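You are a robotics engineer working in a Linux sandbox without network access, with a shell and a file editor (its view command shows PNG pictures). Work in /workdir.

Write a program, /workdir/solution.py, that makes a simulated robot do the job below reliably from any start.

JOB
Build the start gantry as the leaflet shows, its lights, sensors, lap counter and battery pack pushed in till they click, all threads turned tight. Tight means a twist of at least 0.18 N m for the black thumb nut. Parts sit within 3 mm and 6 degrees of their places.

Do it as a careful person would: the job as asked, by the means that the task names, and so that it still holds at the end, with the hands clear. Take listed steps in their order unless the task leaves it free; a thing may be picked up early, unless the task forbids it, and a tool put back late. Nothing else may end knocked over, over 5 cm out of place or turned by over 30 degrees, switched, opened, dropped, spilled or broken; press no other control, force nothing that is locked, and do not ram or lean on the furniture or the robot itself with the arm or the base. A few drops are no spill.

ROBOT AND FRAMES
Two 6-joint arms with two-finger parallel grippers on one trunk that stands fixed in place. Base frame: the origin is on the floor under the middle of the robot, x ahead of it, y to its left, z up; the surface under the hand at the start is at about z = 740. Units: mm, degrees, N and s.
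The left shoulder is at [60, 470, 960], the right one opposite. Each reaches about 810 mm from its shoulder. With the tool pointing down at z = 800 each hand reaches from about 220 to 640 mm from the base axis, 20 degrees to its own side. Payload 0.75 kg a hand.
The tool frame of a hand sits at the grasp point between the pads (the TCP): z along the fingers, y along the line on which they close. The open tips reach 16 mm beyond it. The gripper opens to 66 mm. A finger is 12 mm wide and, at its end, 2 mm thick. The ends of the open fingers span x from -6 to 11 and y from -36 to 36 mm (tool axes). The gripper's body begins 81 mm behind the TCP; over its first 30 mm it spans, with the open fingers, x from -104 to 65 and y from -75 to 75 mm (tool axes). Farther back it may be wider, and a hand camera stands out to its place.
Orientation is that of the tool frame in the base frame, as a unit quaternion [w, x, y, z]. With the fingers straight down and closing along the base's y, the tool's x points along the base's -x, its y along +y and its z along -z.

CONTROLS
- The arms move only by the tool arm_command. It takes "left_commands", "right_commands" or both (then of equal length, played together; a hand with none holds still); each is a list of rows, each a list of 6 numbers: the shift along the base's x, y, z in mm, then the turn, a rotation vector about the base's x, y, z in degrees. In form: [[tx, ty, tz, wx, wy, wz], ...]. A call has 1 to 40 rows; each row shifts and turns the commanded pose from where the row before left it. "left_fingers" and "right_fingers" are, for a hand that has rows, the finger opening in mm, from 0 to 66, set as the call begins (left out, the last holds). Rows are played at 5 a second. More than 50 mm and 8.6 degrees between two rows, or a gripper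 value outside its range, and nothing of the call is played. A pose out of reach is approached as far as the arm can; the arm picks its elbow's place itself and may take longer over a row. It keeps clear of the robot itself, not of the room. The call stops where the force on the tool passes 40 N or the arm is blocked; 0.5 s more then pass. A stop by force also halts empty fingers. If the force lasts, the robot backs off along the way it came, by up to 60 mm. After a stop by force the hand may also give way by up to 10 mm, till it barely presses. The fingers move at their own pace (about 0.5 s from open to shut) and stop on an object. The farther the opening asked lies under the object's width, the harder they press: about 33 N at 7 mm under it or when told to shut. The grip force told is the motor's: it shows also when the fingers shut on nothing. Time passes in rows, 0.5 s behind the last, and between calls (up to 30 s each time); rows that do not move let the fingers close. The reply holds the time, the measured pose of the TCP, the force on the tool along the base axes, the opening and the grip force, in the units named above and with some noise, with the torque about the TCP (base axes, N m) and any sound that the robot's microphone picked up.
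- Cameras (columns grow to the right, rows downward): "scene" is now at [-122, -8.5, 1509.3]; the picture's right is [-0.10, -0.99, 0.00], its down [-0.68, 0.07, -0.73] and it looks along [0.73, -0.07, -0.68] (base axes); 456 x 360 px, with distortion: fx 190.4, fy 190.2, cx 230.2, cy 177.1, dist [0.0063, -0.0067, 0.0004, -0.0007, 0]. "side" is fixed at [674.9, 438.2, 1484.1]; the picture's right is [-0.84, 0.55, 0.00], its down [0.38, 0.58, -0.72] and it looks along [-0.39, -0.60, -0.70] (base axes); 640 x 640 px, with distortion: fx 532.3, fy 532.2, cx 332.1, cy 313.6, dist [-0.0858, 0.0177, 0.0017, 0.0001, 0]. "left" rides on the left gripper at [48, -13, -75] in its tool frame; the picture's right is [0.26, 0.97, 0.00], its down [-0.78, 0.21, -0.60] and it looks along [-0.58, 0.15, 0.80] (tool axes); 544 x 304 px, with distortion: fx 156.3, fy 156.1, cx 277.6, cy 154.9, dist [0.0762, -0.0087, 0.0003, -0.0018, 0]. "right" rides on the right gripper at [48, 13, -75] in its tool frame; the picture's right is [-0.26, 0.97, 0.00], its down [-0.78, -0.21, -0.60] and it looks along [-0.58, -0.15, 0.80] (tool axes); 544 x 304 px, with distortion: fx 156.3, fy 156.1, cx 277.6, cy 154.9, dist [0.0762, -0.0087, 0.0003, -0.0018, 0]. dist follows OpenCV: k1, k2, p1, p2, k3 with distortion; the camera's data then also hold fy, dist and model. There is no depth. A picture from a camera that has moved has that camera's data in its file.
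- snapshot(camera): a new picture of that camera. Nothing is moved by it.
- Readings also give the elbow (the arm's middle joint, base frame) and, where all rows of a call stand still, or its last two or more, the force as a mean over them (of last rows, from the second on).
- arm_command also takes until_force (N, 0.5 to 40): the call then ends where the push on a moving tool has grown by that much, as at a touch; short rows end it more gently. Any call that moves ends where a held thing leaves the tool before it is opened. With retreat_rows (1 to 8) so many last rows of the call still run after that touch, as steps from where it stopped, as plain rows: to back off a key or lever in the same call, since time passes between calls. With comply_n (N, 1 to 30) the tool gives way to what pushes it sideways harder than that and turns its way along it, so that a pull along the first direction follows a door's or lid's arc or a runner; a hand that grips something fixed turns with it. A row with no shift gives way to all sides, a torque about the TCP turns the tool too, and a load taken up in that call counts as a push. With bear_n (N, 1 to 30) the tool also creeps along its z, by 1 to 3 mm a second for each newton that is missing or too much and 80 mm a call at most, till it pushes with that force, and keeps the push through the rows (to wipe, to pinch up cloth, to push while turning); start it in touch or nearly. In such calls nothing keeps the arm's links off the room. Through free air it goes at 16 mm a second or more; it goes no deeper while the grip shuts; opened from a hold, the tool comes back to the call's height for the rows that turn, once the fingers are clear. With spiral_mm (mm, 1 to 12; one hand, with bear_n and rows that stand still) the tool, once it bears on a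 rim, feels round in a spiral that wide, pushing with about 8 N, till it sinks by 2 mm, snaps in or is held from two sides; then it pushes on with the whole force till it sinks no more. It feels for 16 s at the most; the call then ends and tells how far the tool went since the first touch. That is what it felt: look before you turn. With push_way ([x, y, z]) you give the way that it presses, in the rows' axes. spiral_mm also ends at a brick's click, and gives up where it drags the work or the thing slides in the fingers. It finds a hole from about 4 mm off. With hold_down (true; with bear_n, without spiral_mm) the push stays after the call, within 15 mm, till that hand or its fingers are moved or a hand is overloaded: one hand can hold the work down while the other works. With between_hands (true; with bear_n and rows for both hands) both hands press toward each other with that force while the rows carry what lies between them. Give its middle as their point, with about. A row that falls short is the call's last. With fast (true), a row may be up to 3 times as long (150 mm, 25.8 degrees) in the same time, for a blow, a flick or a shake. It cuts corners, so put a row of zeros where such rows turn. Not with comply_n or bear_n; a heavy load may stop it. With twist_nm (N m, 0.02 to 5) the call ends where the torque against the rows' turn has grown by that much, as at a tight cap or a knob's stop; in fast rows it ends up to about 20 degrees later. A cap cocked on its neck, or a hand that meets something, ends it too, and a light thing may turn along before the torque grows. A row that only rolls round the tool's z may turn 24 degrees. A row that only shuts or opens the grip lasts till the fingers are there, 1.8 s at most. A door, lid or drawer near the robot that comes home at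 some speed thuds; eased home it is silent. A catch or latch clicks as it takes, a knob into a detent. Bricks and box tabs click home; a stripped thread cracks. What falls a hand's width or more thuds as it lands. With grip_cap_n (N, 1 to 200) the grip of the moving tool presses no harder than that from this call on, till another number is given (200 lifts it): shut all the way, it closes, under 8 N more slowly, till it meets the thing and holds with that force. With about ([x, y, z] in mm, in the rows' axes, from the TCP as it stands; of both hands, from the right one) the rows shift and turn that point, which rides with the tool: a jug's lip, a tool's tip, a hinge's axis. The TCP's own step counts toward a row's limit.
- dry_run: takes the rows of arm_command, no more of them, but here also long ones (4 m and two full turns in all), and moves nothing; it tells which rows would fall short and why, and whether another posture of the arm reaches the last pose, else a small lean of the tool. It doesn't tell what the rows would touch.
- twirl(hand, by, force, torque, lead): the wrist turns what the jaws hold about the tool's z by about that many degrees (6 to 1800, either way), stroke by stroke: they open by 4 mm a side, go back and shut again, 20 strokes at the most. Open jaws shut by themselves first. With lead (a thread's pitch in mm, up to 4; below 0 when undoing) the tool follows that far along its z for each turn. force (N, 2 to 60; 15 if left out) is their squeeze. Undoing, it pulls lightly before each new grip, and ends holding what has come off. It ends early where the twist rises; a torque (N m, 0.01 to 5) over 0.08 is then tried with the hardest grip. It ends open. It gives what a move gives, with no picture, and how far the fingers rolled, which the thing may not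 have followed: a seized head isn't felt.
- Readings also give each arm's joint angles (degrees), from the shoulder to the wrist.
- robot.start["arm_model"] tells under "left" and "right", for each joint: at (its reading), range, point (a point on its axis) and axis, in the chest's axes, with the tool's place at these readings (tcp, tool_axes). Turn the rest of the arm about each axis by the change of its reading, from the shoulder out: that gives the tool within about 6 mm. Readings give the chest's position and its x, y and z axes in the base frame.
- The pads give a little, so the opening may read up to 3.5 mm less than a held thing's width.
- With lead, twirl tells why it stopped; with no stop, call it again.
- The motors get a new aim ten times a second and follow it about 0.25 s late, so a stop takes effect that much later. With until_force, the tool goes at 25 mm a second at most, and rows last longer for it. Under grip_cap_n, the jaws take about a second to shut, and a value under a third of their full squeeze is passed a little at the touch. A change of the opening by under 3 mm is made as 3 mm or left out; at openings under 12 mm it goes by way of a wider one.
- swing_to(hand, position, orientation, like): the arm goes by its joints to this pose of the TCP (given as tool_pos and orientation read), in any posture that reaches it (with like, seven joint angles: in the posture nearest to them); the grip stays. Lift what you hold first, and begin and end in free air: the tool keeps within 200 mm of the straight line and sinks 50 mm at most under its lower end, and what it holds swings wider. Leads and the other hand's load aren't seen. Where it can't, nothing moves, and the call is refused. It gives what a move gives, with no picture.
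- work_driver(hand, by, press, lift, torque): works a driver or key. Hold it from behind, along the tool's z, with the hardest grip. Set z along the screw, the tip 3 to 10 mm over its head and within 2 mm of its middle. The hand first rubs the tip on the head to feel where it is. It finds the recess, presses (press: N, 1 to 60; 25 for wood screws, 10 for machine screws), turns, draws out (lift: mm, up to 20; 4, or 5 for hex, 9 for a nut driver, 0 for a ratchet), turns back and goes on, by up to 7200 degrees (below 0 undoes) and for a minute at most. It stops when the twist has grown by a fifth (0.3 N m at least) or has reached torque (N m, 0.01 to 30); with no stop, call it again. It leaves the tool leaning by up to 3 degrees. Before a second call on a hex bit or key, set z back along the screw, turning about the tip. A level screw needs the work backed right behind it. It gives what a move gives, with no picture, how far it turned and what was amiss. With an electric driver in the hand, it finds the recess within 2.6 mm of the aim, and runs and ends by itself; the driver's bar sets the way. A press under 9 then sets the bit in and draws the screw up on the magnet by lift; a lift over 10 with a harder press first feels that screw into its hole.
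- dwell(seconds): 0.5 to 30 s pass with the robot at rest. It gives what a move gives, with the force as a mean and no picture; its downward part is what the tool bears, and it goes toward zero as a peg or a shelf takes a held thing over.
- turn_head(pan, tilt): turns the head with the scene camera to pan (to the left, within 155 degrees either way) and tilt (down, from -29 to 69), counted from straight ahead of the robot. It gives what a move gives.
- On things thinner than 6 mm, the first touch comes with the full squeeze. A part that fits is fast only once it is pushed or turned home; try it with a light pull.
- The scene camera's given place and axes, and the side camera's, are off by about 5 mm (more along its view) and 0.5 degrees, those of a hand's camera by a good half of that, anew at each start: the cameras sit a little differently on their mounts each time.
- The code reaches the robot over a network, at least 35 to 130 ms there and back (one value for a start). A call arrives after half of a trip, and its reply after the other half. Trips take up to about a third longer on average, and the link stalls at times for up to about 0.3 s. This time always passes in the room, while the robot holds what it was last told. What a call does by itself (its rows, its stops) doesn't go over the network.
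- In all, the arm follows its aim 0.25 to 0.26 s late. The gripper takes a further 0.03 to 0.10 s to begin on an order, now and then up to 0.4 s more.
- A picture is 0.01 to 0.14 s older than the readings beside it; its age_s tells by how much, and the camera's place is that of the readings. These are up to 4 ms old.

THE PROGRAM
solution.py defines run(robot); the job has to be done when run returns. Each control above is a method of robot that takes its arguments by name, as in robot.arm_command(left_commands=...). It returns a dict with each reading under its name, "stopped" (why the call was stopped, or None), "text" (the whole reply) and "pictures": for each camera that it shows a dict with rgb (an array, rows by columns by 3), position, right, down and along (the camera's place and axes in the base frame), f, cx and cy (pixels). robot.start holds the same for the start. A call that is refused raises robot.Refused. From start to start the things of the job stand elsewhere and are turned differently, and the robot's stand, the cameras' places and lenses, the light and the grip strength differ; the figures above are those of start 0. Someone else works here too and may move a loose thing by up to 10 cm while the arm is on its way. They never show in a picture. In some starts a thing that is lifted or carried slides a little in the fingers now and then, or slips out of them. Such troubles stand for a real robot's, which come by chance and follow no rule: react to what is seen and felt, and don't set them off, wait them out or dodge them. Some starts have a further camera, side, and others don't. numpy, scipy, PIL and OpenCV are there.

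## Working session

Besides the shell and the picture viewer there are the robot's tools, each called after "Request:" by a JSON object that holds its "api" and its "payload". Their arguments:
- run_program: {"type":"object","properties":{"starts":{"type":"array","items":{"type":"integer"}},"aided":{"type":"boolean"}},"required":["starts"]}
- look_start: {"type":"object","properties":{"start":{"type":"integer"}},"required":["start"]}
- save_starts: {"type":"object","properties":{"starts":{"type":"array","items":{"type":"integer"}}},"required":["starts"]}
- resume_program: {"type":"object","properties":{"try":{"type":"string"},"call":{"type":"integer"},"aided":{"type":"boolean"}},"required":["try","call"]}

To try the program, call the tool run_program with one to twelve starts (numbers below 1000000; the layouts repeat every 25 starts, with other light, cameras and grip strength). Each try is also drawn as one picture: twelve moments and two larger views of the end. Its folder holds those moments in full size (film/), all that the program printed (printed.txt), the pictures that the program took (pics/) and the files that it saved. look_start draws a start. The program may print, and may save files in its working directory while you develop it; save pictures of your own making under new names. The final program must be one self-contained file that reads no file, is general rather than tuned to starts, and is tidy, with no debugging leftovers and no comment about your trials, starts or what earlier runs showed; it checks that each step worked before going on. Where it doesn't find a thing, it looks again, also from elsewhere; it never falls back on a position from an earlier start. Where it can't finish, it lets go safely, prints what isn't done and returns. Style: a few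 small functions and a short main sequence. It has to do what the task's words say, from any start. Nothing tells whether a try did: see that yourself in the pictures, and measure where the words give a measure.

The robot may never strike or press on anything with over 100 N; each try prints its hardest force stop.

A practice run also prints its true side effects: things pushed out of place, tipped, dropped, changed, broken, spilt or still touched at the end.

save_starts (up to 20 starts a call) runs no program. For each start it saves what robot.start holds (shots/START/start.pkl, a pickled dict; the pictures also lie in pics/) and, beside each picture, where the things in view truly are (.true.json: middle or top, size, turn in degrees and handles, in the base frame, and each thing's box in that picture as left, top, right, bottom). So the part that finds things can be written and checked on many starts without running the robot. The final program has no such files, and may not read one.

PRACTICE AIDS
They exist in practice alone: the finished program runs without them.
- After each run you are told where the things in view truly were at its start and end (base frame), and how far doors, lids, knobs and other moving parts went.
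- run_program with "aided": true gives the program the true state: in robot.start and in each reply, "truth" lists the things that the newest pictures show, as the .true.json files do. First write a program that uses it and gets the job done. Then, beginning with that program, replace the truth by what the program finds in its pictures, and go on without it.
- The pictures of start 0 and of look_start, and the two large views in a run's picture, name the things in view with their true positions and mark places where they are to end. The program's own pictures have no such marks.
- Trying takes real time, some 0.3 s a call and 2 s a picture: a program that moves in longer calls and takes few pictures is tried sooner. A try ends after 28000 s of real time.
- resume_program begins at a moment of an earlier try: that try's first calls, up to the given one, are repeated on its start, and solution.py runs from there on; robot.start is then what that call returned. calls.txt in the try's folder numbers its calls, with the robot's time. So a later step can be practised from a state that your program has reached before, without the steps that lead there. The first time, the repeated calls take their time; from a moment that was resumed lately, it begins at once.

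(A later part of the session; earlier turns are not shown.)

```bash
cd /workdir/dev; cat src/k_main.py; cat z0.py z2.py; cat build.sh seg.sh
```

```text
# ---------------------------------------------------------------- the job

# In the leaflet's order: the sort, the place of its foot on the base, how deep it enters there, and how it is put in.
STEPS = [(POSTS, (25, 150, 6), 19.6, slide_in), (POSTS, (25, -150, 6), 19.6, slide_in),
         (BEAMS, (25, 0, 86), 26, slide_in),
         (NUTS, (25, 150, 108.5), 3.5, start_nut), (NUTS, (25, -150, 108.5), 3.5, start_nut),
         (SENSORS, (25, 88, 80), 22, click_in), (SENSORS, (25, -88, 80), 22, click_in),
         *[(sort, (25, y, 89), 13, click_in) for sort, y in zip(LAMPS, (40, 0, -40))],
         (COUNTERS, (-33, 140, 6), 10.5, click_in), (BATTERIES, (-33, -148, 6), 15.8, click_in)]


def get_ready(world):
    for arm in world.arms:
        park(arm)
    overview(world)
    for arm in world.arms:
        calibrate(arm)
    find(world, world.parts)


def back_off(world):
    """After trouble: open empty fingers a little, and raise each hand that is low."""
    for arm in world.arms:
        if arm.tool[2, 3] < TABLE + 150:
            if not arm.held and 12 < arm.width < 56:
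                arm.fingers(arm.width + 6)
            glide(arm, raised(arm.tool, 40), 7)


def regain(world):
    """Find again whatever has been lost."""
    if world.base.lost:
        find_base(world)
        world.base.lost = False
    for part in world.parts:
        if part.lost:
            find(world, [part], None if part.T is None else apply(part.T, part.shape.middle))
            part.lost = False


def bring(world, sort, seat, depth, put_in):
    """Take a loose part of the sort, by way of the table if it needs another grip, and put it into the seat."""
    for _ in range(9):
        parts = [arm.held for arm in world.arms if arm.held] or [p for p in world.parts if p.sort is sort and p.seat is None]
        plans = [plan(world, part, shifted(world.base.T @ seat, 2 * Z)) for part in parts]
        best = int(np.argmin([entry[0] for entry in plans]))
        cost, arm, grip, width, stop = plans[best]
        NOTE('plan', sort.name, cost, arm.name, width, None if stop is None else stop[:3, 3])
        if cost > 4 * BLOCKED:
            break
        if not arm.held:
            pick(arm, parts[best], grip, width)
        elif stop is not None:
            set_down(arm, stop)
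        else:
            return put_in(arm, seat, depth)
    raise Trouble(f'there is no way to bring the {sort.name} to its place')


def install(world, sort, place, depth, put_in):
    """Do one step, and try again after trouble."""
    def seated():
        return [part for part in world.parts if part.sort is sort and part.seat is not None and part.seat[1, 3] * place[1] >= 0]

    for attempt in reversed(range(8)):
        try:
            if attempt < 7:
                back_off(world)
                regain(world)
            if not seated():
                bring(world, sort, pose(place), depth, put_in)
            return tighten(world, seated()[0]) if sort is NUTS else None
        except Trouble as trouble:
            NOTE('** TROUBLE', trouble)
            if not attempt:
                raise

import pickle,time,os,traceback
np.set_printoptions(precision=2,suppress=True,linewidth=170)
LOG=[];NOTES=open('notes.txt','w',buffering=1);CLOCK=[None]
def save(): pickle.dump(LOG,open('log.pkl','wb'))
def state(w):
    return dict(bounds=w.bounds,room=w.room and [s.points for s,_ in w.room],fixed=[t.T for t in(w.base,w.holder,w.leaflet)],parts=[(p.T,p.seat) for p in w.parts],
      arms=[(a.flaws.values,a.aim,None if a.held is None else w.parts.index(a.held),a.grip,a.q,a.width) for a in w.arms],failures=list(w.failures))
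def restore(robot,d):
    w=World(robot);w.bounds=d['bounds'];w.room=[(Shape(Solid(p,'white'),dots=20),pose()) for p in d['room']];w.failures=list(d.get('failures',[]))
    for t,T in zip((w.base,w.holder,w.leaflet),d['fixed']): t.T=T
    for p,(T,s) in zip(w.parts,d['parts']): p.T,p.seat=T,s
    for a,(v,aim,h,g,q,wd) in zip(w.arms,d['arms']): a.flaws=Flaws(a.name,v);a.aim=aim;a.held=None if h is None else w.parts[h];a.grip=g;a.q=q;a.width=wd
    return w
class Spy:
    def __init__(s,r): s.r,s.start,s.Refused,s.n,s.t=r,r.start,r.Refused,0,0;CLOCK[0]=s
    def __getattr__(s,k):
        def f(**kw):
            s.n+=1;o=getattr(s.r,k)(**kw);s.t=o.get('t',s.t)
            if k=='snapshot': s.pic=o['pictures'][kw['camera']];s.truth=o.get('truth');kw['camera']=='scene' and LOG.append(dict(kind='scene',pic=s.pic))
            elif k!='dry_run':
                for l in o['text'].split('\n'):
                    if not l.startswith(('left_','right_','t:','chest','head','truth')) and l.strip() and 'joints allow' not in l: NOTE('      ||',l[:160])
            return o
        return f
_look=look
def look(arm):
    v=_look(arm);v.index=sum(e['kind']=='snap' for e in LOG);f=__import__('sys')._getframe(1);tag=f.f_code.co_name
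    if tag not in('look_at','calibrate'): NOTE(' #',v.index,'call',arm.robot.n,'t',arm.robot.t)
    LOG.append(dict(kind='snap',cam=arm.name,tag=tag,pic={k:x for k,x in arm.robot.pic.items() if k!='rgb'},call=arm.robot.n,q=arm.q,width=arm.width,state=state(arm.world),t=arm.robot.t,truth=arm.robot.truth,seat=f.f_locals.get('seat')));return v
_cmd=Arm.command
def _logged(a,rows,**k):
    q0,aim=a.q,a.aim
    try: return _cmd(a,rows,**k)
    finally:
        if aim is not None:
            for row in np.asarray(rows,float): aim=nudged(aim,row)
        by=[f.name for f in traceback.extract_stack()[-5:-1]]
        LOG.append(dict(kind='cmd',arm=a.name,q0=q0,q=a.q,aim=aim,n=len(rows),F=a.force,M=a.moment,stop=a.aim is None,k=k,t=a.robot.t,w=a.width,call=a.robot.n,by=by))
        if aim is not None and ('travel' in by or 'glide' in by):
            d=difference(chain(a.side,a.eased(a.q))[0][0],aim)
            if np.linalg.norm(d[:3])>25: NOTE('      * lag',a.name,d,a.q.round(),'t',a.robot.t)
Arm.command=_logged
def checkpoint(w,name):
    pickle.dump(state(w),open(f'state_{name}.pkl','wb'));NOTE('CHECKPOINT',name,'call',w.robot.n,'t',w.robot.t,'cpu %.0f'%time.process_time());save()
def run(robot):
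    try: main(Spy(robot))
    except Exception: NOTES.write(traceback.format_exc());print(traceback.format_exc()[-600:])
    finally: save()
def NOTE(*a):
    s=' '.join(str('%.2f'%x if isinstance(x,(float,np.floating)) else np.round(x,1).tolist() if isinstance(x,np.ndarray) else x) for x in a)
    NOTES.write(s+'\n')
    if s.startswith('**'): print(s[:90],CLOCK[0] and CLOCK[0].t)
def SAY(*a): NOTE('**',*a)
def main(robot):
    w=World(robot)
    get_ready(w);checkpoint(w,'0')
    job(w,0)
def job(w,first):
    for i,step in list(enumerate(STEPS))[first:]:
        try: install(w,*step)
        except Trouble as e: SAY('FAILED',i,e);break
        checkpoint(w,str(i+1))
    for a in w.arms: park(a)
#!/bin/bash
# build.sh [experiment files...]
cd /workdir/dev; cat src/[a-k]_*.py "$@" > ../solution.py; python -m py_compile ../solution.py
#!/bin/bash
# seg.sh RUN k : the notes of step k (between checkpoints k-1 and k)
awk -v k=$2 '/^CHECKPOINT/{n=$2+1; if($2==k) print; next} (n+0)==k' /workdir/runs/$1/notes.txt
```

```bash
cd /workdir/dev; cat src/a_geom.py src/b_shapes.py src/c_models.py
```

```text
import re

import cv2
import numpy as np
from scipy.optimize import least_squares
from scipy.spatial import ConvexHull
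from scipy.spatial.transform import Rotation

# ---------------------------------------------------------------- geometry
# A pose is a 4x4 matrix, or a stack of them; lengths are in mm and angles in degrees.

X, Y, Z = np.eye(3)


def unit(v):
    return np.asarray(v, float) / (np.linalg.norm(v, axis=-1, keepdims=True) + 1e-12)


def rot(vector):
    return Rotation.from_rotvec(np.array(vector, float), degrees=True).as_matrix()


def grid(*ranges):
    return np.stack(np.meshgrid(*ranges, indexing='ij'), -1).astype(float)


def rotvec(R):
    return Rotation.from_matrix(np.array(R[..., :3, :3])).as_rotvec(degrees=True)


def angle(a, b):
    return float(np.degrees(np.arccos(np.clip(unit(a) @ unit(b), -1, 1))))


def wrap(a, period=360.0):
    return (a + period / 2) % period - period / 2


def heading(v):
    return float(np.degrees(np.arctan2(v[1], v[0])))


def level(azimuth):
    return rot(azimuth * Z) @ X


def align(a, b):
    """The shortest turn that takes direction a to direction b."""
    return rot(unit(np.cross(a, b) + 1e-6 * Y) * angle(a, b))


def pose(p=(0, 0, 0), R=np.eye(3)):
    T = np.zeros(np.broadcast_shapes(np.shape(p)[:-1], np.shape(R)[:-2]) + (4, 4))
    T[..., :3, :3], T[..., :3, 3], T[..., 3, 3] = R, p, 1
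    return T


def inv(T):
    return np.linalg.inv(T)


def apply(T, points):
    return np.asarray(points) @ T[..., :3, :3].swapaxes(-1, -2) + (T[:, None, :3, 3] if T.ndim > 2 else T[:3, 3])


def shifted(T, shift):
    return pose(T[..., :3, 3] + shift, T[..., :3, :3])


def nudged(T, step):
    """T shifted by step[:3] and turned by step[3:] about its own origin, in the outer axes."""
    return pose(T[..., :3, 3] + step[..., :3], rot(step[..., 3:]) @ T[..., :3, :3])


def difference(A, B):
    """The step that nudges B onto A."""
    return np.concatenate([A[..., :3, 3] - B[..., :3, 3], rotvec(A[..., :3, :3] @ B[..., :3, :3].swapaxes(-1, -2))], -1)


# ---------------------------------------------------------------- shapes
# Every thing is a list of convex solids of one colour each.

# name: typical red, green and blue; hue and its tolerance; the ranges of saturation and of brightness
COLOURS = dict(table=((118, 148, 118), 120, 40, (0.11, 0.42), (45, 400)),
               mirror=((105, 125, 105), 0, 200, (-1, 2), (-99, 400)),
               plate=((82, 82, 82), 0, 200, (-1, 0.17), (50, 135)),
               white=((215, 213, 195), 20, 200, (-1, 0.17), (140, 400)),
               steel=((165, 160, 145), 45, 55, (-1, 0.3), (75, 400)),
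               black=((32, 32, 32), 0, 200, (-1, 0.45), (-99, 72)),
               pit=((35, 32, 28), 0, 200, (-1, 2), (-99, 85)),
               hand=((25, 25, 22), 0, 200, (-1, 2), (-99, 50)),
               red=((165, 42, 33), 2, 12, (0.45, 2), (35, 400)),
               orange=((205, 105, 35), 23, 9, (0.62, 2), (50, 400)),
               wood=((150, 115, 68), 35, 10, (0.33, 0.7), (40, 400)),
               yellow=((200, 165, 35), 48, 10, (0.5, 2), (50, 400)),
               olive=((65, 68, 46), 72, 26, (0.17, 0.5), (30, 130)),
               green=((38, 135, 58), 133, 25, (0.46, 2), (30, 400)),
               blue=((42, 80, 150), 218, 22, (0.35, 2), (35, 400)),
               purple=((85, 42, 115), 275, 30, (0.28, 2), (25, 400)))
CODE = {name: i for i, name in enumerate(COLOURS)}
PALETTE = np.array([entry[0] for entry in COLOURS.values()], float)


class Solid:
    """A convex body. With `face` it is a print on a surface that looks that way."""

    def __init__(self, points, colour, face=None, traced=True):
        points = np.asarray(points, float)
        if face is not None:
            points = np.vstack([points, points - 0.02 * np.asarray(face)])
        hull = ConvexHull(points)
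        planes = hull.equations
        self.points, self.colour, self.flat = points[hull.vertices], CODE[colour], face is not None
        self.planes = planes[np.unique(planes.round(4) + 0.0, axis=0, return_index=True)[1]]
        self.middle = (points.min(0) + points.max(0)) / 2
        self.radius = np.linalg.norm(points - self.middle, axis=1).max()
        self.half, self.round = points.max(0) - self.middle, len(points) > 40
        self.facets = np.concatenate([points[hull.simplices], planes[:, None, :3]], 1)
        self.edges = []
        for i, neighbours in enumerate(hull.neighbors if traced else []):
            for k, j in enumerate(neighbours):
                n, m = planes[i, :3], planes[j, :3]
                if i < j and n @ m < 0.9999 and (face is None or max(n @ face, m @ face) > 0.99):
                    ends = points[np.delete(hull.simplices[i], k)]
                    self.edges.append(np.vstack([ends, n, m] if face is None else [ends, face, face]))

    def height(self, points):
        """About how far points lie outside the solid."""
        return (points @ self.planes[:, :3].T + self.planes[:, 3]).max(-1)

    def distance(self, points):
        """How far points lie outside the box or the upright cylinder round the solid."""
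        offsets = np.abs(points - self.middle)
        if self.round:
            offsets[:, :2] = np.hypot(offsets[:, :1], offsets[:, 1:2]) * [1, 0] - [0, 1e3]
        offsets -= self.half
        return np.linalg.norm(np.maximum(offsets, 0), axis=1) + np.minimum(offsets.max(1), 0)

    def entry(self, origin, rays):
        """How far each unit ray goes till it enters the solid."""
        slope = rays @ self.planes[:, :3].T
        t = -(self.planes[:, :3] @ origin + self.planes[:, 3]) / np.where(slope == 0, 1e-12, slope)
        first, last = np.where(slope < 0, t, 0).max(1), np.where(slope >= 0, t, np.inf).min(1)
        return np.where((first <= last) & (last > 0), first, np.inf)


class Shape:
    def __init__(self, *solids, dots=500):
        self.solids = solids
        self.edges = np.array([e for s in solids for e in s.edges]).reshape(-1, 4, 3)
        self.owner = np.array([i for i, s in enumerate(solids) for _ in s.edges], int)
        self.points = np.vstack([s.points for s in solids])
        self.middle = (self.points.min(0) + self.points.max(0)) / 2
        self.radius = np.linalg.norm(self.points - self.middle, axis=1).max()
        self.scatter(dots)

    def scatter(self, count):
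        """Spread dots evenly over the outer surface, each with its normal and colour."""
        a, b, c, normals = np.vstack([s.facets for s in self.solids]).transpose(1, 0, 2)
        owners = np.array([i for i, s in enumerate(self.solids) for _ in s.facets])
        areas = np.linalg.norm(np.cross(b - a, c - a), axis=1) / 2
        self.dot_area, k = areas.sum() / count, np.arange(count) + 0.5
        i = np.searchsorted(np.cumsum(areas), k * self.dot_area)
        u, v = np.sqrt((np.cumsum(areas)[i] - k * self.dot_area) / areas[i])[:, None], (k * 0.618034 % 1)[:, None]
        dots = a[i] + u * ((b - a)[i] + v * (c - b)[i])
        lifted = dots + np.multiply.outer([0.05, 0.1, 0.15, 0.2], normals[i]) - 0.01 * normals[i]
        bare = np.all([(s.height(lifted) > 0).all(0) | (owners[i] == j) for j, s in enumerate(self.solids)], 0)
        self.dots, self.normals = dots[bare], normals[i][bare]
        self.colours = np.array([s.colour for s in self.solids])[owners[i][bare]]


def box(xs, ys, zs, colour, **options):
    return Solid([(x, y, z) for x in np.atleast_1d(xs) for y in np.atleast_1d(ys) for z in np.atleast_1d(zs)],
                 colour, **options)


def lathe(profile, colour, x=0.0, y=0.0, **options):
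    turns = np.radians(np.arange(7.5, 360, 15))
    return Solid([(x + 1.005 * r * np.cos(a), y + 1.005 * r * np.sin(a), z) for r, z in profile for a in turns],
                 colour, **options)


def span(middle, width):
    return middle - width / 2, middle + width / 2


# ---------------------------------------------------------------- the things
# A thing's frame lies at the middle of its foot, with the axes that it has in the finished gantry.

TABLE, PLATE = 740.0, 6.0


def socket(x, y, outer, inner, top, colour):
    (a, b), (c, d), (e, f), (g, h) = span(x, outer[0]), span(y, outer[1]), span(x, inner[0]), span(y, inner[1])
    return [box(xs, ys, (PLATE, top), colour)
            for xs, ys in [((a, e), (c, d)), ((f, b), (c, d)), ((e, f), (c, g)), ((e, f), (h, d))]]


def base_shape(squares):
    solids = [box(span(0, 110), span(0, 350), (0, PLATE), 'plate'),
              box((9.5, 39.5), span(0, 239), PLATE + 0.2, 'black' if squares else 'mirror', face=Z)]
    solids += [box(span(14.5 + 10 * i, 10), span(9.955 * (11.5 - j), 9.955), PLATE + 0.25, 'white', face=Z)
               for i in range(3) for j in range(24) if squares and (i + j) % 2 == 0]
    solids += [box((-54.3, 2.3), span(y, 3.2), PLATE + 0.1, 'white', face=Z) for y in (-108, 0, 108)]
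    solids += [] if squares else [box(span(0, 140), span(0, 380), 0, 'table', face=Z)]
    solids += socket(-33, 140, (22.8, 46.8), (8.8, 32.8), 16.5, 'black')
    solids += socket(-33, -148, (26.3, 35.3), (18.3, 27.3), 21.8, 'black')
    for y in (-150, 150):
        solids += socket(25, y, (33.1, 33.1), (22.8, 22.8), 25.6, 'red')
    return Shape(*solids, dots=1200)


def post_shape():
    groove = box(11.05, span(0, 3.8), (24, 78), 'pit', face=X)
    return Shape(box(span(0, 22), span(0, 22), (0, 80), 'mirror'), box(span(0, 22), span(0, 22), 80.05, 'steel', face=Z),
                 lathe([(3, 80), (3, 106)], 'steel'),
                 *[Solid(groove.points @ rot(a * Z).T, 'pit', face=level(a)) for a in (0, 90, 180, 270)], dots=900)


def beam_shape():
    rings = [(88, 'blue', 12.3, 6.3), (40, 'red', 9.4, 3.2), (0, 'yellow', 9.4, 3.2), (-40, 'green', 9.4, 3.2),
             (-88, 'blue', 12.3, 6.3)]
    return Shape(box(span(0, 32), span(0, 332), (0, 16), 'white'),
                 *[lathe([(outer, 16.05)], colour, y=y, face=Z) for y, colour, outer, _ in rings],
                 *[lathe([(inner, 16.1)], 'pit', y=y, face=Z) for y, _, _, inner in rings],
                 *[lathe([(3.3, 16.1)], 'pit', y=y, face=Z) for y in (-150, 150)], dots=1500)


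def light_shape(colour):
    dome = [(11, 22)] + [(11 * np.cos(a), 36 + 8 * np.sin(a)) for a in np.radians([0, 20, 40, 60, 78])]
    return Shape(lathe([(1.2, 0), (3, 3), (3, 13)], 'steel'), lathe([(12, 13), (12, 22)], 'black'), lathe(dome, colour))


def finger_shape(side):
    tip = [(-2.2, 0, 16.5), (-2.2, 1.2, 16.5), (8.1, 0, 16.5), (8.1, 1.2, 16.5), (19.1, 4.4, -35.5), (19.1, 21.2, -35.5),
           (-25.9, 6, -54.5), (-25.9, 20, -54.5)]
    root = [(x, y, z) for x, z in [(19.1, -35.5), (23, -44.5), (28, -49.5), (30.5, -56), (28, -62), (-10, -62), (-10, -55)]
            for y in (7, 24)]
    return Shape(Solid(np.multiply(tip, [1, side, 1]), 'hand'), Solid(np.multiply(root, [1, side, 1]), 'hand', traced=False))


BASE, BLURRED_BASE, POST, BEAM = base_shape(True), base_shape(False), post_shape(), beam_shape()
LIGHTS = {colour: light_shape(colour) for colour in ('red', 'yellow', 'green')}
NUT = Shape(lathe([(8, 0), (8, 4.5)], 'black'), lathe([(13, 4.5), (13, 14.5)], 'black'))
SENSOR = Shape(lathe([(4.5, 0), (6, 1.5), (6, 22)], 'black'), lathe([(10, 22), (10, 35), (9, 37.2), (7, 38)], 'blue'),
               lathe([(3.5, 38.3)], 'white', face=Z))
COUNTER = Shape(box(span(0, 8), span(0, 32), (0, 10), 'black'), box(span(0, 18), span(0, 54), (10, 46), 'orange'),
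                box(-9.05, span(0, 50), (18, 44), 'olive', face=-X))
BATTERY = Shape(box(span(0, 17.5), span(0, 26.5), (0, 48), 'purple'), box(-8.8, span(0, 23), (18.5, 45), 'yellow', face=-X))
HOLDER = Shape(box((-78, 21), span(0, 138), (0, 24), 'wood'), box((21, 77), span(0, 138), (0, 4), 'wood'),
               box(span(54, 20), span(25, 46), (4, 16), 'wood'), box(span(54, 9), span(25, 34), 16.05, 'pit', face=Z),
               *[lathe([(4.2, 24.05)], 'pit', -54, y, face=Z) for y in (-45.5, 0, 45.5)],
               *[lathe([(6.7, 24.05)], 'pit', -4, y, face=Z) for y in (-26, 26)])
EASEL = pose(R=rot(27 * Y))
LEAFLET = Shape(*[box((0, 3), (y, y + 105), (z, z + 99), 'white') for y in range(-210, 210, 105) for z in (0, 99, 198)])
FINGERS = {side: finger_shape(side) for side in (-1, 1)}
TIPS = np.array([2.8, 0, 16.5])  # between the ends of the fingers, in the tool's frame


class Sort:
    """What the parts of one kind share.

    colour is the one to look for; fold is the symmetry about z; rests are the directions that may point up, each with
    the cost of setting the part down so; holds are (point, closing axis, width) for the fingers.
    """

    def __init__(self, name, count, shape, colour, fold, rests, holds):
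        self.name, self.count, self.shape, self.colour = name, count, shape, CODE[colour]
        self.spins = pose(R=rot(np.outer(np.arange(fold) * 360 / fold, Z)))
        self.rests, self.holds = rests, holds


NEVER = np.inf
BEAMS = Sort('beam', 1, BEAM, 'yellow', 1, [(Z, 0)], [((0, 0, 10), X, 32)])
COUNTERS = Sort('lap counter', 1, COUNTER, 'orange', 1, [(X, 0), (-X, 0), (Y, 1), (-Y, 1), (-Z, 0.5), (Z, 2.5)],
                [((0, 0, 30), Y, 54), ((0, 0, 32), X, 18), ((0, 14, 30), X, 18), ((0, -14, 30), X, 18), ((0, 0, 23), Z, 46)])
BATTERIES = Sort('battery pack', 1, BATTERY, 'purple', 1, [(X, 0), (-X, 0), (Y, 0.2), (-Y, 0.2), (Z, 0.7), (-Z, 0.7)],
                 [((0, 0, 24), Y, 26.5), ((0, 0, 35), Y, 26.5), ((0, 0, 33), X, 17.5), ((0, 0, 24), Z, 48)])
LAMPS = [Sort(colour + ' light', 1, shape, colour, 24, [(rot(4 * Y) @ X, 0.5), (Z, NEVER)], [((0, 0, 30), Y, 22), ((0, 0, 22), Z, 44)])
         for colour, shape in LIGHTS.items()]
SENSORS = Sort('lane sensor', 2, SENSOR, 'blue', 24, [(X, 0.5), (-Z, NEVER), (Z, NEVER)], [((0, 0, 31), Y, 20), ((0, 0, 19), Z, 38)])
POSTS = Sort('post', 2, POST, 'steel', 4, [(Z, 0), (X, 0)], [((0, 0, 64), Y, 22)])
NUTS = Sort('thumb nut', 2, NUT, 'black', 24, [(Z, 0), (-Z, 0)], [((0, 0, 9.5), Y, 26)])
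SORTS = [BEAMS, COUNTERS, BATTERIES, *LAMPS, SENSORS, POSTS, NUTS]
```

```bash
cd /workdir/dev; cat src/d_vision.py src/e_arm.py
```

```text
# ---------------------------------------------------------------- pictures and fitting

GAMMA = 1.35


class View:
    """A picture with its lens and the pose of its camera."""

    def __init__(self, picture, camera=None):
        self.rgb = np.asarray(picture['rgb'], np.float32)
        self.focal = np.array([picture['f'], picture.get('fy', picture['f'])])
        self.centre = np.array([picture['cx'], picture['cy']])
        self.lens = np.array(picture.get('dist', np.zeros(5)), float)
        axes = np.column_stack([picture['right'], picture['down'], picture['along']])
        self.given = pose(picture['position'], Rotation.from_matrix(axes).as_matrix())
        self.camera = self.given if camera is None else camera
        self.size = np.array(self.rgb.shape[1::-1])

    def pixels(self, points):
        """Pixels of points given in the camera's frame."""
        depth = np.maximum(points[..., 2], 1e-3)
        x, y = points[..., 0] / depth, points[..., 1] / depth
        k1, k2, p1, p2, k3 = self.lens
        r2 = np.minimum(x * x + y * y, 5.0)
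        gain = 1 + r2 * (k1 + r2 * (k2 + r2 * k3))
        bent = [x * gain + 2 * p1 * x * y + p2 * (r2 + 2 * np.minimum(x * x, 5)),
                y * gain + 2 * p2 * x * y + p1 * (r2 + 2 * np.minimum(y * y, 5))]
        return np.where(points[..., 2:] > 1, np.stack(bent, -1) * self.focal + self.centre, -1e4)

    def project(self, points):
        return self.pixels(apply(inv(self.camera), points))

    def rays(self, pixels):
        """Unit rays through pixels, in the camera's frame."""
        goal = (np.asarray(pixels, float) - self.centre) / self.focal
        flat = goal.copy()
        for _ in range(8):
            ahead = np.concatenate([flat, np.ones_like(flat[..., :1])], -1)
            flat += 0.85 * (goal - (self.pixels(10 * ahead) - self.centre) / self.focal)
        return unit(np.concatenate([flat, np.ones_like(flat[..., :1])], -1))

    def on_plane(self, pixels, z):
        rays = self.rays(pixels) @ self.camera[:3, :3].T
        return self.camera[:3, 3] + rays * (z - self.camera[2, 3]) / np.minimum(rays[..., 2:], -1e-3)

    def inside(self, pixels, margin=2):
        return ((pixels >= margin) & (pixels <= self.size - 1 - margin)).all(-1)

    def sample(self, pixels, image=None):
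        grid = pixels.astype(np.float32)
        return cv2.remap(self.rgb if image is None else image, grid[..., 0], grid[..., 1], cv2.INTER_CUBIC,
                         borderMode=cv2.BORDER_REPLICATE)

    def balance(self, table):
        """Take out the colour cast, so that the points `table` have the table's colour, and class the pixels."""
        pixels = self.project(table)
        seen = self.sample(pixels[self.inside(pixels)][None])[0]
        seen = seen[(seen[:, 1] > 1.04 * np.maximum(seen[:, 0], seen[:, 2])) & (seen[:, 1] > 60)]
        if len(seen) > 10:
            self.rgb *= (PALETTE[CODE['table']] / np.median(seen, 0)).astype(np.float32)
        hue, saturation, brightness = cv2.split(cv2.cvtColor(cv2.GaussianBlur(self.rgb, (0, 0), 0.6), cv2.COLOR_RGB2HSV))

        def within(values, low, high, softness):
            return np.clip(np.minimum(values - low, high - values) / softness + 0.5, 0, 1)

        pale = within(saturation, -1, 0.135, 0.04)
        self.likeness = np.array([200 * np.maximum(within(wrap(hue - middle), -width, width, 6), pale)
                                  * within(saturation, *rich, 0.08) * within(brightness, *bright, 24) - 100
                                  for _, middle, width, rich, bright in COLOURS.values()], np.int8)
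        self.likeness[CODE['mirror']] = np.maximum(np.minimum(self.likeness[CODE['table']], 0), self.likeness[CODE['steel']]) // 3
        backdrop = self.likeness[[CODE['table'], CODE['wood']]].max(0).clip(0) * (brightness > 60)
        self.likeness[CODE['red']:] = np.maximum(self.likeness[CODE['red']:], -25 - 0.75 * backdrop)
        self.explain([])

    def explain(self, things):
        """Rate each pixel for each colour from -100 to 100; with 0 where known things hide it or account for it."""
        self.evidence = self.likeness.copy()
        for shape, T in things:
            masks = {}
            for solid in shape.solids:
                pixels = self.pixels(apply(T, solid.points))
                if (pixels > -1e4).all():
                    mask = masks.setdefault(solid.colour, np.zeros(self.rgb.shape[:2], np.uint8))
                    cv2.fillConvexPoly(mask, cv2.convexHull(pixels.round().astype(np.int32)), 1)
            for colour, mask in masks.items():
                mask = cv2.dilate(mask, np.ones((3, 3), np.uint8))
                for image in self.evidence[:CODE['red']] if colour < CODE['red'] else self.evidence[colour:colour + 1]:
                    image[(mask > 0) & (image > 0)] = 0
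                if colour == CODE['hand']:
                    self.evidence[:, mask > 0] = 0


def match(shape, poses, views, stride=1):
    """For each pose: the evidence for the shape's colours where it would appear, and how much of it was seen."""
    score, seen = np.zeros((2, len(poses)))
    for view in views:
        T = (inv(view.camera) @ poses).astype(np.float32)
        points = apply(T, np.float32(shape.dots[::stride]))
        facing = -np.einsum('nmk,nmk->nm', np.float32(shape.normals[::stride]) @ T[:, :3, :3].swapaxes(1, 2), points)
        n, m = np.nonzero(facing > 0)
        points = points[n, m]
        pixels = view.pixels(points)
        areas = stride * shape.dot_area * view.focal[0] ** 2 * facing[n, m] / np.linalg.norm(points, axis=1) ** 3
        u, v = np.clip(pixels + 0.5, 0, view.size - 1).astype(int).T
        values = 0.01 * view.evidence[shape.colours[stride * m], v, u] * view.inside(pixels, 0)
        score += np.bincount(n, areas * values, len(poses))
        seen += np.bincount(n, areas * np.abs(values), len(poses))
    return score, seen


def climb(shape, poses, views, spread, rounds=9, brood=24):
    """Improve each pose by random steps about the shape's middle, of shrinking size. Returns the best first."""
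    centre, rng = pose(shape.middle), np.random.default_rng(0)
    poses = poses @ centre
    for size in np.geomspace(1, 0.15, rounds):
        steps = rng.normal(size=(len(poses), brood, 6)) * size * np.asarray(spread)
        steps[:, 0] = 0
        trials = nudged(np.repeat(poses, brood, 0), steps.reshape(-1, 6))
        scores = match(shape, trials @ inv(centre), views)[0].reshape(-1, brood)
        poses = trials.reshape(-1, brood, 4, 4)[np.arange(len(poses)), scores.argmax(1)]
    return poses[np.argsort(-scores.max(1))] @ inv(centre)


def cast(things, rays):
    """For camera rays and (shape, pose in the camera's frame) pairs: depth, thing, solid and colour hit first."""
    depth = np.full(len(rays), np.inf)
    hit = np.tile([-1, -1, CODE['table']], (len(rays), 1))
    for i, (shape, T) in enumerate(things):
        origin, local = inv(T)[:3, 3], rays @ T[:3, :3]

        def passing(body, among):
            offset = body.middle - origin
            return among[offset @ offset - (local[among] @ offset) ** 2 < body.radius ** 2]

        near = passing(shape, np.arange(len(rays)))
        for j, solid in enumerate(shape.solids if len(near) else []):
            index = passing(solid, near)
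            t = solid.entry(origin, local[index])
            nearer = t < depth[index]
            depth[index[nearer]], hit[index[nearer]] = t[nearer], (i, j, solid.colour)
    return depth, hit[:, 0], hit[:, 1], hit[:, 2]


def outline(view, things, which, spacing):
    """Visible points on the colour edges of things[which]: model points, pixels, normals and colour steps."""
    shape, T = things[which]
    a, b, n, m = shape.edges.transpose(1, 0, 2)
    sight = inv(T)[:3, 3] - a
    front, other = (n * sight).sum(1) > 0, (m * sight).sum(1) > 0
    sharp = ((n * m).sum(1) < 0.6) | (n == m).all(1)
    shown = (front != other) | (front & sharp)
    a, b, owner = a[shown], b[shown], shape.owner[shown]
    ends = apply(T, a), apply(T, b)
    length = np.linalg.norm(unit(ends[0]) - unit(ends[1]), axis=1) * view.focal[0]
    marks = np.arange(spacing / 2, length.sum(), spacing)
    i = np.searchsorted(np.cumsum(length), marks)
    points = b[i] + (a - b)[i] * ((np.cumsum(length)[i] - marks) / length[i])[:, None]
    seen = apply(T, points)
    pixels = view.pixels(seen)
    normals = unit(view.pixels(apply(T, points + 0.05 * unit(b - a)[i])) - pixels) @ [[0, 1], [-1, 0]]
    good = view.inside(pixels, 3)
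    points, seen, pixels, normals, owner = points[good], seen[good], pixels[good], normals[good], owner[i][good]
    sides = [cast(things, view.rays(pixels + s * normals)) for s in (-1.0, 1.0)]
    own = [(thing == which) & (solid == owner) for _, thing, solid, _ in sides]
    hidden = [~o & (s[0] < np.linalg.norm(seen, axis=1) - 3) & ((s[1] != which) | (s[3] == CODE['hand']))
              for o, s in zip(own, sides)]
    steps = PALETTE[sides[1][3]] - PALETTE[sides[0][3]]
    good = (own[0] != own[1]) & ~hidden[0] & ~hidden[1] & (np.linalg.norm(steps, axis=1) > 40)
    return points[good], pixels[good], normals[good], steps[good]


def find_edges(view, pixels, normals, steps, reach):
    """Along each normal, the three places most like the expected colour step, and how like it they are."""
    s = np.arange(-reach - 1.0, reach + 1.01, 0.5)
    lines = pixels[:, None] + s[:, None] * normals[:, None]
    aside = 0.7 * normals[:, None, ::-1] * [1, -1]
    profile = (view.sample(lines - aside) + view.sample(lines) + view.sample(lines + aside)) / 3
    mean = np.maximum(profile.mean(1, keepdims=True), 25)
    profile = mean * (np.maximum(profile, 0) / mean) ** GAMMA / GAMMA
    change = profile[:, 2:] - profile[:, :-2]
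    rise = (change * unit(steps)[:, None]).sum(2)
    likeness = np.clip(rise / (np.linalg.norm(change, axis=2) + 1), 0, 1) ** 3
    strength = np.minimum(rise / (0.2 * np.linalg.norm(steps, axis=1, keepdims=True)), 1 + rise / 300) * likeness
    before, here, after = rise[:, :-2], rise[:, 1:-1], rise[:, 2:]
    strength = np.where((here >= before) & (here > after) & (here > 5), strength[:, 1:-1], 0)
    places = s[2:-2] + 0.25 * (before - after) / np.minimum(before - 2 * here + after, -1e-6)
    best = np.argsort(-strength, axis=1)[:, :3]
    return np.take_along_axis(places, best, 1), np.take_along_axis(strength, best, 1)


def fit_edges(views, arrange, fitted, spread, reaches=(6, 3, 2), spacing=2.5, noise=0.7):
    """Find the parameters x (prior: 0 +- spread) for which the things' edges lie on the pictures' edges.

    arrange(x) gives, for each view, (shape, pose in the camera's frame) pairs; `fitted` says which are traced.
    Returns x, its covariance, and for each traced thing the number of edge points and the share that agree.
    """
    spread = np.asarray(spread, float)
    x, information = np.zeros(len(spread)), np.diag(spread ** -2.0)
    counts = np.zeros((len(fitted), 2))
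    for reach in reaches:
        scenes, data = arrange(x), []
        for v, view in enumerate(views):
            for k, which in enumerate(fitted):
                points, pixels, normals, steps = outline(view, scenes[v], which, spacing)
                if len(points):
                    data.append((v, k, points, pixels, normals, *find_edges(view, pixels, normals, steps, reach)))
        if not data:
            break

        def offsets(x):
            scenes = arrange(x)
            return np.concatenate([((views[v].pixels(apply(scenes[v][fitted[k]][1], points)) - pixels) * normals).sum(1)
                                   for v, k, points, pixels, normals, *_ in data])

        places, strengths = (np.vstack([d[i] for d in data]) for i in (5, 6))
        start, origin = x.copy(), offsets(x)
        J = np.column_stack([(offsets(x + 0.01 * s * e) - origin) / (0.01 * s) for s, e in zip(spread, np.eye(len(x)))])
        for width in np.r_[np.geomspace(reach, 0.7, 8), 0.7, 0.7]:
            misses = places - (origin + J @ (x - start))[:, None]
            weights = strengths / (1 + (misses / width) ** 2) ** 2
            best = np.arange(len(misses)), weights.argmax(1)
            miss, weight = misses[best], weights[best] / noise ** 2
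            information = J.T @ (J * weight[:, None]) + np.diag(spread ** -2.0)
            x = x + np.linalg.solve(information, J.T @ (weight * miss) - x / spread ** 2)
        agree = (np.abs(miss) < 0.9) & (strengths[best] > 0.25)
        owner = np.concatenate([np.full(len(d[2]), d[1]) for d in data])
        counts = np.array([[(owner == k).sum(), agree[owner == k].sum() / max((owner == k).sum(), 1)]
                           for k in range(len(fitted))])
    return x, np.linalg.inv(information), counts


# ---------------------------------------------------------------- kinematics
# These functions take and give stacks of joint angles and poses.

SIDES = dict(left=-1.0, right=1.0)
UPPER_ARM, FOREARM, HAND_LENGTH = np.array([59.6, 0, 300]), 300.0, 199.75
LOWEST, HIGHEST = np.array([[-150, -95, 22, -166, 16, -166], [150, 64, 168, 166, 119, 166]])


def shoulder(side):
    return np.array([60, -470 * side, 960])


def chain(side, q):
    """The tool's poses, and a point on and the direction of each joint's axis."""
    frames, axes = [np.eye(3)], []
    for angles, axis in zip(np.atleast_2d(q).T, (side * Z, Y, Y, side * Z, Y, side * Z)):
        frames.append(frames[-1] @ rot(np.outer(angles, axis)))
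        axes.append(frames[-1] @ axis)
    elbow = shoulder(side) + frames[2] @ UPPER_ARM
    wrist, root = elbow + FOREARM * frames[3] @ Z, shoulder(side) + 0 * elbow
    tool = pose(wrist + HAND_LENGTH * frames[6] @ Z, frames[6])
    return tool, np.stack([root, root, elbow, wrist, wrist, wrist], 1), np.stack(axes, 1)


def unchain(side, T):
    """Joint angles for the tool's poses; NaN where they are out of reach."""
    x, y, z = (T[:, :3, 3] - HAND_LENGTH * T[:, :3, 2] - shoulder(side)).T
    upper, crook = np.linalg.norm(UPPER_ARM), np.arctan2(UPPER_ARM[0], UPPER_ARM[2])
    cosine = (x * x + y * y + z * z - upper ** 2 - FOREARM ** 2) / (2 * upper * FOREARM)
    bend = np.arccos(np.clip(cosine, -1, 1))
    lift = np.arctan2(np.hypot(x, y), z) - np.arctan2(FOREARM * np.sin(bend), upper + FOREARM * np.cos(bend))
    waist = np.arctan2(y, x)
    M = (rot(np.outer(np.degrees(waist), Z)) @ rot(np.outer(np.degrees(lift + bend), Y))).transpose(0, 2, 1) @ T[:, :3, :3]
    q = np.column_stack([side * waist, lift - crook, bend + crook, side * np.arctan2(M[:, 1, 2], M[:, 0, 2]),
                         np.arccos(np.clip(M[:, 2, 2], -1, 1)), side * np.arctan2(M[:, 2, 1], -M[:, 2, 0])])
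    return np.where(cosine[:, None] < 1, np.degrees(q), np.nan)


def jacobian(side, q, point):
    """The shift of a point that rides with the tool, and the tool's turn, for a degree of each joint."""
    _, origins, axes = chain(side, q)
    return np.vstack([np.radians(np.cross(axes[0], point - origins[0])).T, axes[0].T])


def gravity(side, q):
    """The moment of the arm's own weight on each joint, in N m."""
    tool, origins, axes = chain(side, q)
    links = [((origins[:, 0] + origins[:, 2]) / 2, 2), ((origins[:, 2] + origins[:, 3]) / 2, 3),
             (tool[:, :3] @ [-10, 0, -130, 1], 6)]
    return sum((axes * np.cross(middle[:, None] - origins, -0.0078 * Z)).sum(2) * (np.arange(6) < borne_by)
               for middle, borne_by in links)


# ---------------------------------------------------------------- the arms

MOUNTS = dict(left=pose([48.2, -12.7, -74.6], rot([-31.13, -23.98, 72.42])),
              right=pose([48.2, 12.7, -74.6], rot([-25.67, -33.36, 100.78])))
DROOP = np.array([0.3, 0.157, 0.118, 1.0, 0.44, 1.0])  # degrees that a joint sinks under its command for each N m
PLAY = np.array([0.1, 0.18, 0.2, 0.05, 0.07, 0.05])    # degrees that a command leads before the joint's friction yields
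GRIND = np.array([0, 0.08, 0.05, 0, 0.17, 0])          # and more of them for each N m
GIVE = np.array([0.7, 0.28, 0.2, 1.2, 0.4, 4.0])       # degrees that a joint gives way for each N m of a push


class Flaws:
    """How an arm differs from its readings: joint zeros, sag, the place of its foot and its camera's seat."""

    SPREAD = np.r_[1.2, 0.7, 0.7, 3, 3, 3, 0.01, 0.1, 0.15, 0.7, 0.7, 0.7, 14, 12, 4, 2, 2, 4, 0.3, 0.3, 0.3]

    def __init__(self, name, values=np.zeros(21)):
        self.side, self.values = SIDES[name], values
        self.zeros, self.sag, self.foot = values[:6], values[6:12], values[12:15]
        self.mount = MOUNTS[name] @ pose(values[15:18], rot(values[18:]))

    def tools(self, q):
        return pose(self.foot) @ chain(self.side, q + self.zeros + self.sag * gravity(self.side, q))[0]

    def joints(self, tools):
        q = unchain(self.side, pose(-self.foot) @ tools.reshape(-1, 4, 4)) - self.zeros
        return q - self.sag * gravity(self.side, np.nan_to_num(q))


class Arm:
    """One arm. `aim` is its commanded pose where that is known, `grip` the pose of the held part in the tool's frame."""

    def __init__(self, world, name):
        self.world, self.robot, self.name, self.side = world, world.robot, name, SIDES[name]
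        self.flaws, self.aim, self.held, self.grip = Flaws(name), None, None, None
        self.way, self.trim, self.trims, self.clicks = 0, 0, 0, 0
        self.read(self.robot.start)

    def read(self, reply):
        """Take in a reply; the tool's pose refines the coarsely rounded joint angles."""
        q = np.delete(np.array(reply[self.name + '_joint angles'], float), 2)
        turn = Rotation.from_quat(np.roll(reply[self.name + '_orientation'], -1)).as_matrix()
        told, weights = pose(reply[self.name + '_tool_pos'], turn), np.repeat([0.4, 0.7], 3)
        J = jacobian(self.side, q, told[:3, 3]) * weights[:, None]
        self.q = q + np.linalg.solve(J.T @ J + np.eye(6), J.T @ (weights * difference(told, chain(self.side, q)[0][0])))
        self.width, self.force = reply[self.name + '_grip_width'], np.array(reply[self.name + '_force'])
        self.moment = np.array(reply[self.name + '_moment'])
        self.clicks += bool(re.search('heard.*(snap|click)', reply['text']))
        if self.held and self.width < 12:
            part, self.held, self.aim = self.held, None, None
            part.T = self.tool @ self.grip
            raise Lost(part)
        return reply

    @property
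    def tool(self):
        return self.flaws.tools(self.q[None])[0]

    def command(self, rows, **options):
        reply = self.read(self.robot.arm_command(**{self.name + '_commands': np.asarray(rows).tolist()}, **options))
        if reply['stopped']:
            self.aim = None
            raise Stopped(reply['stopped'])
        return reply

    def fingers(self, opening, rows=3):
        if self.aim is None:
            self.anchor()
        self.command(np.zeros((rows, 6)), **{self.name + '_fingers': float(np.clip(opening, 0, 66))})

    def eased(self, q, way=0):
        """The commands that bring the joints to q as they move that way, or let them hang there at rest."""
        moments = gravity(self.side, q)
        return q - DROOP * moments + way * (PLAY + GRIND * np.abs(moments))

    def anchor(self):
        """Make the commanded pose known again, as is needed at the start and after a stop."""
        aim = chain(self.side, self.eased(self.q))[0][0]
        turn = np.roll(Rotation.from_matrix(aim[:3, :3]).as_quat(), 1)
        try:
            self.read(self.robot.swing_to(hand=self.name, position=aim[:3, 3].tolist(), orientation=turn.tolist()))
        except self.robot.Refused:
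            NOTE('** anchor refused')
        self.aim = aim

    def play(self, commands, **options):
        """Send joint commands as rows, split where they are too long."""
        if self.aim is None:
            self.anchor()
        aims = [self.aim]
        for goal in chain(self.side, commands)[0]:
            step = difference(goal, aims[-1])
            parts = int(max(np.linalg.norm(step[:3]) / 45, np.linalg.norm(step[3:]) / 8.4)) + 1
            aims += list(nudged(aims[-1], np.outer(np.arange(1, parts + 1) / parts, step)))
        for first in range(0, len(aims) - 1, 40):
            batch = np.array(aims[first:first + 41])
            self.command(difference(batch[1:], batch[:-1]), **options)
            self.aim = batch[-1]

    def follow(self, path, **options):
        """Move through joint angles, each joint's command leading by its play."""
        steps = np.diff(np.vstack([self.q, path]), axis=0)
        commands = self.eased(path, np.where(np.abs(steps) > 0.02, np.sign(steps), 0))
        self.play(np.vstack([commands, commands[-1]]), **options)

    def between(self, start, goal, pace=1.0):
        """Joint angles from start to goal in steps that fit into rows, slowing down at the end."""
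        tools = chain(self.side, np.linspace(start, goal, 21))[0]
        steps = difference(tools[1:], tools[:-1]).reshape(-1, 2, 3)
        count = int(20 * (np.linalg.norm(steps, axis=2) / [32, 6]).max() / pace) + 1
        shares = np.r_[np.arange(1, count), count - 0.3, count] / count
        return start + np.outer(shares, goal - start)
```

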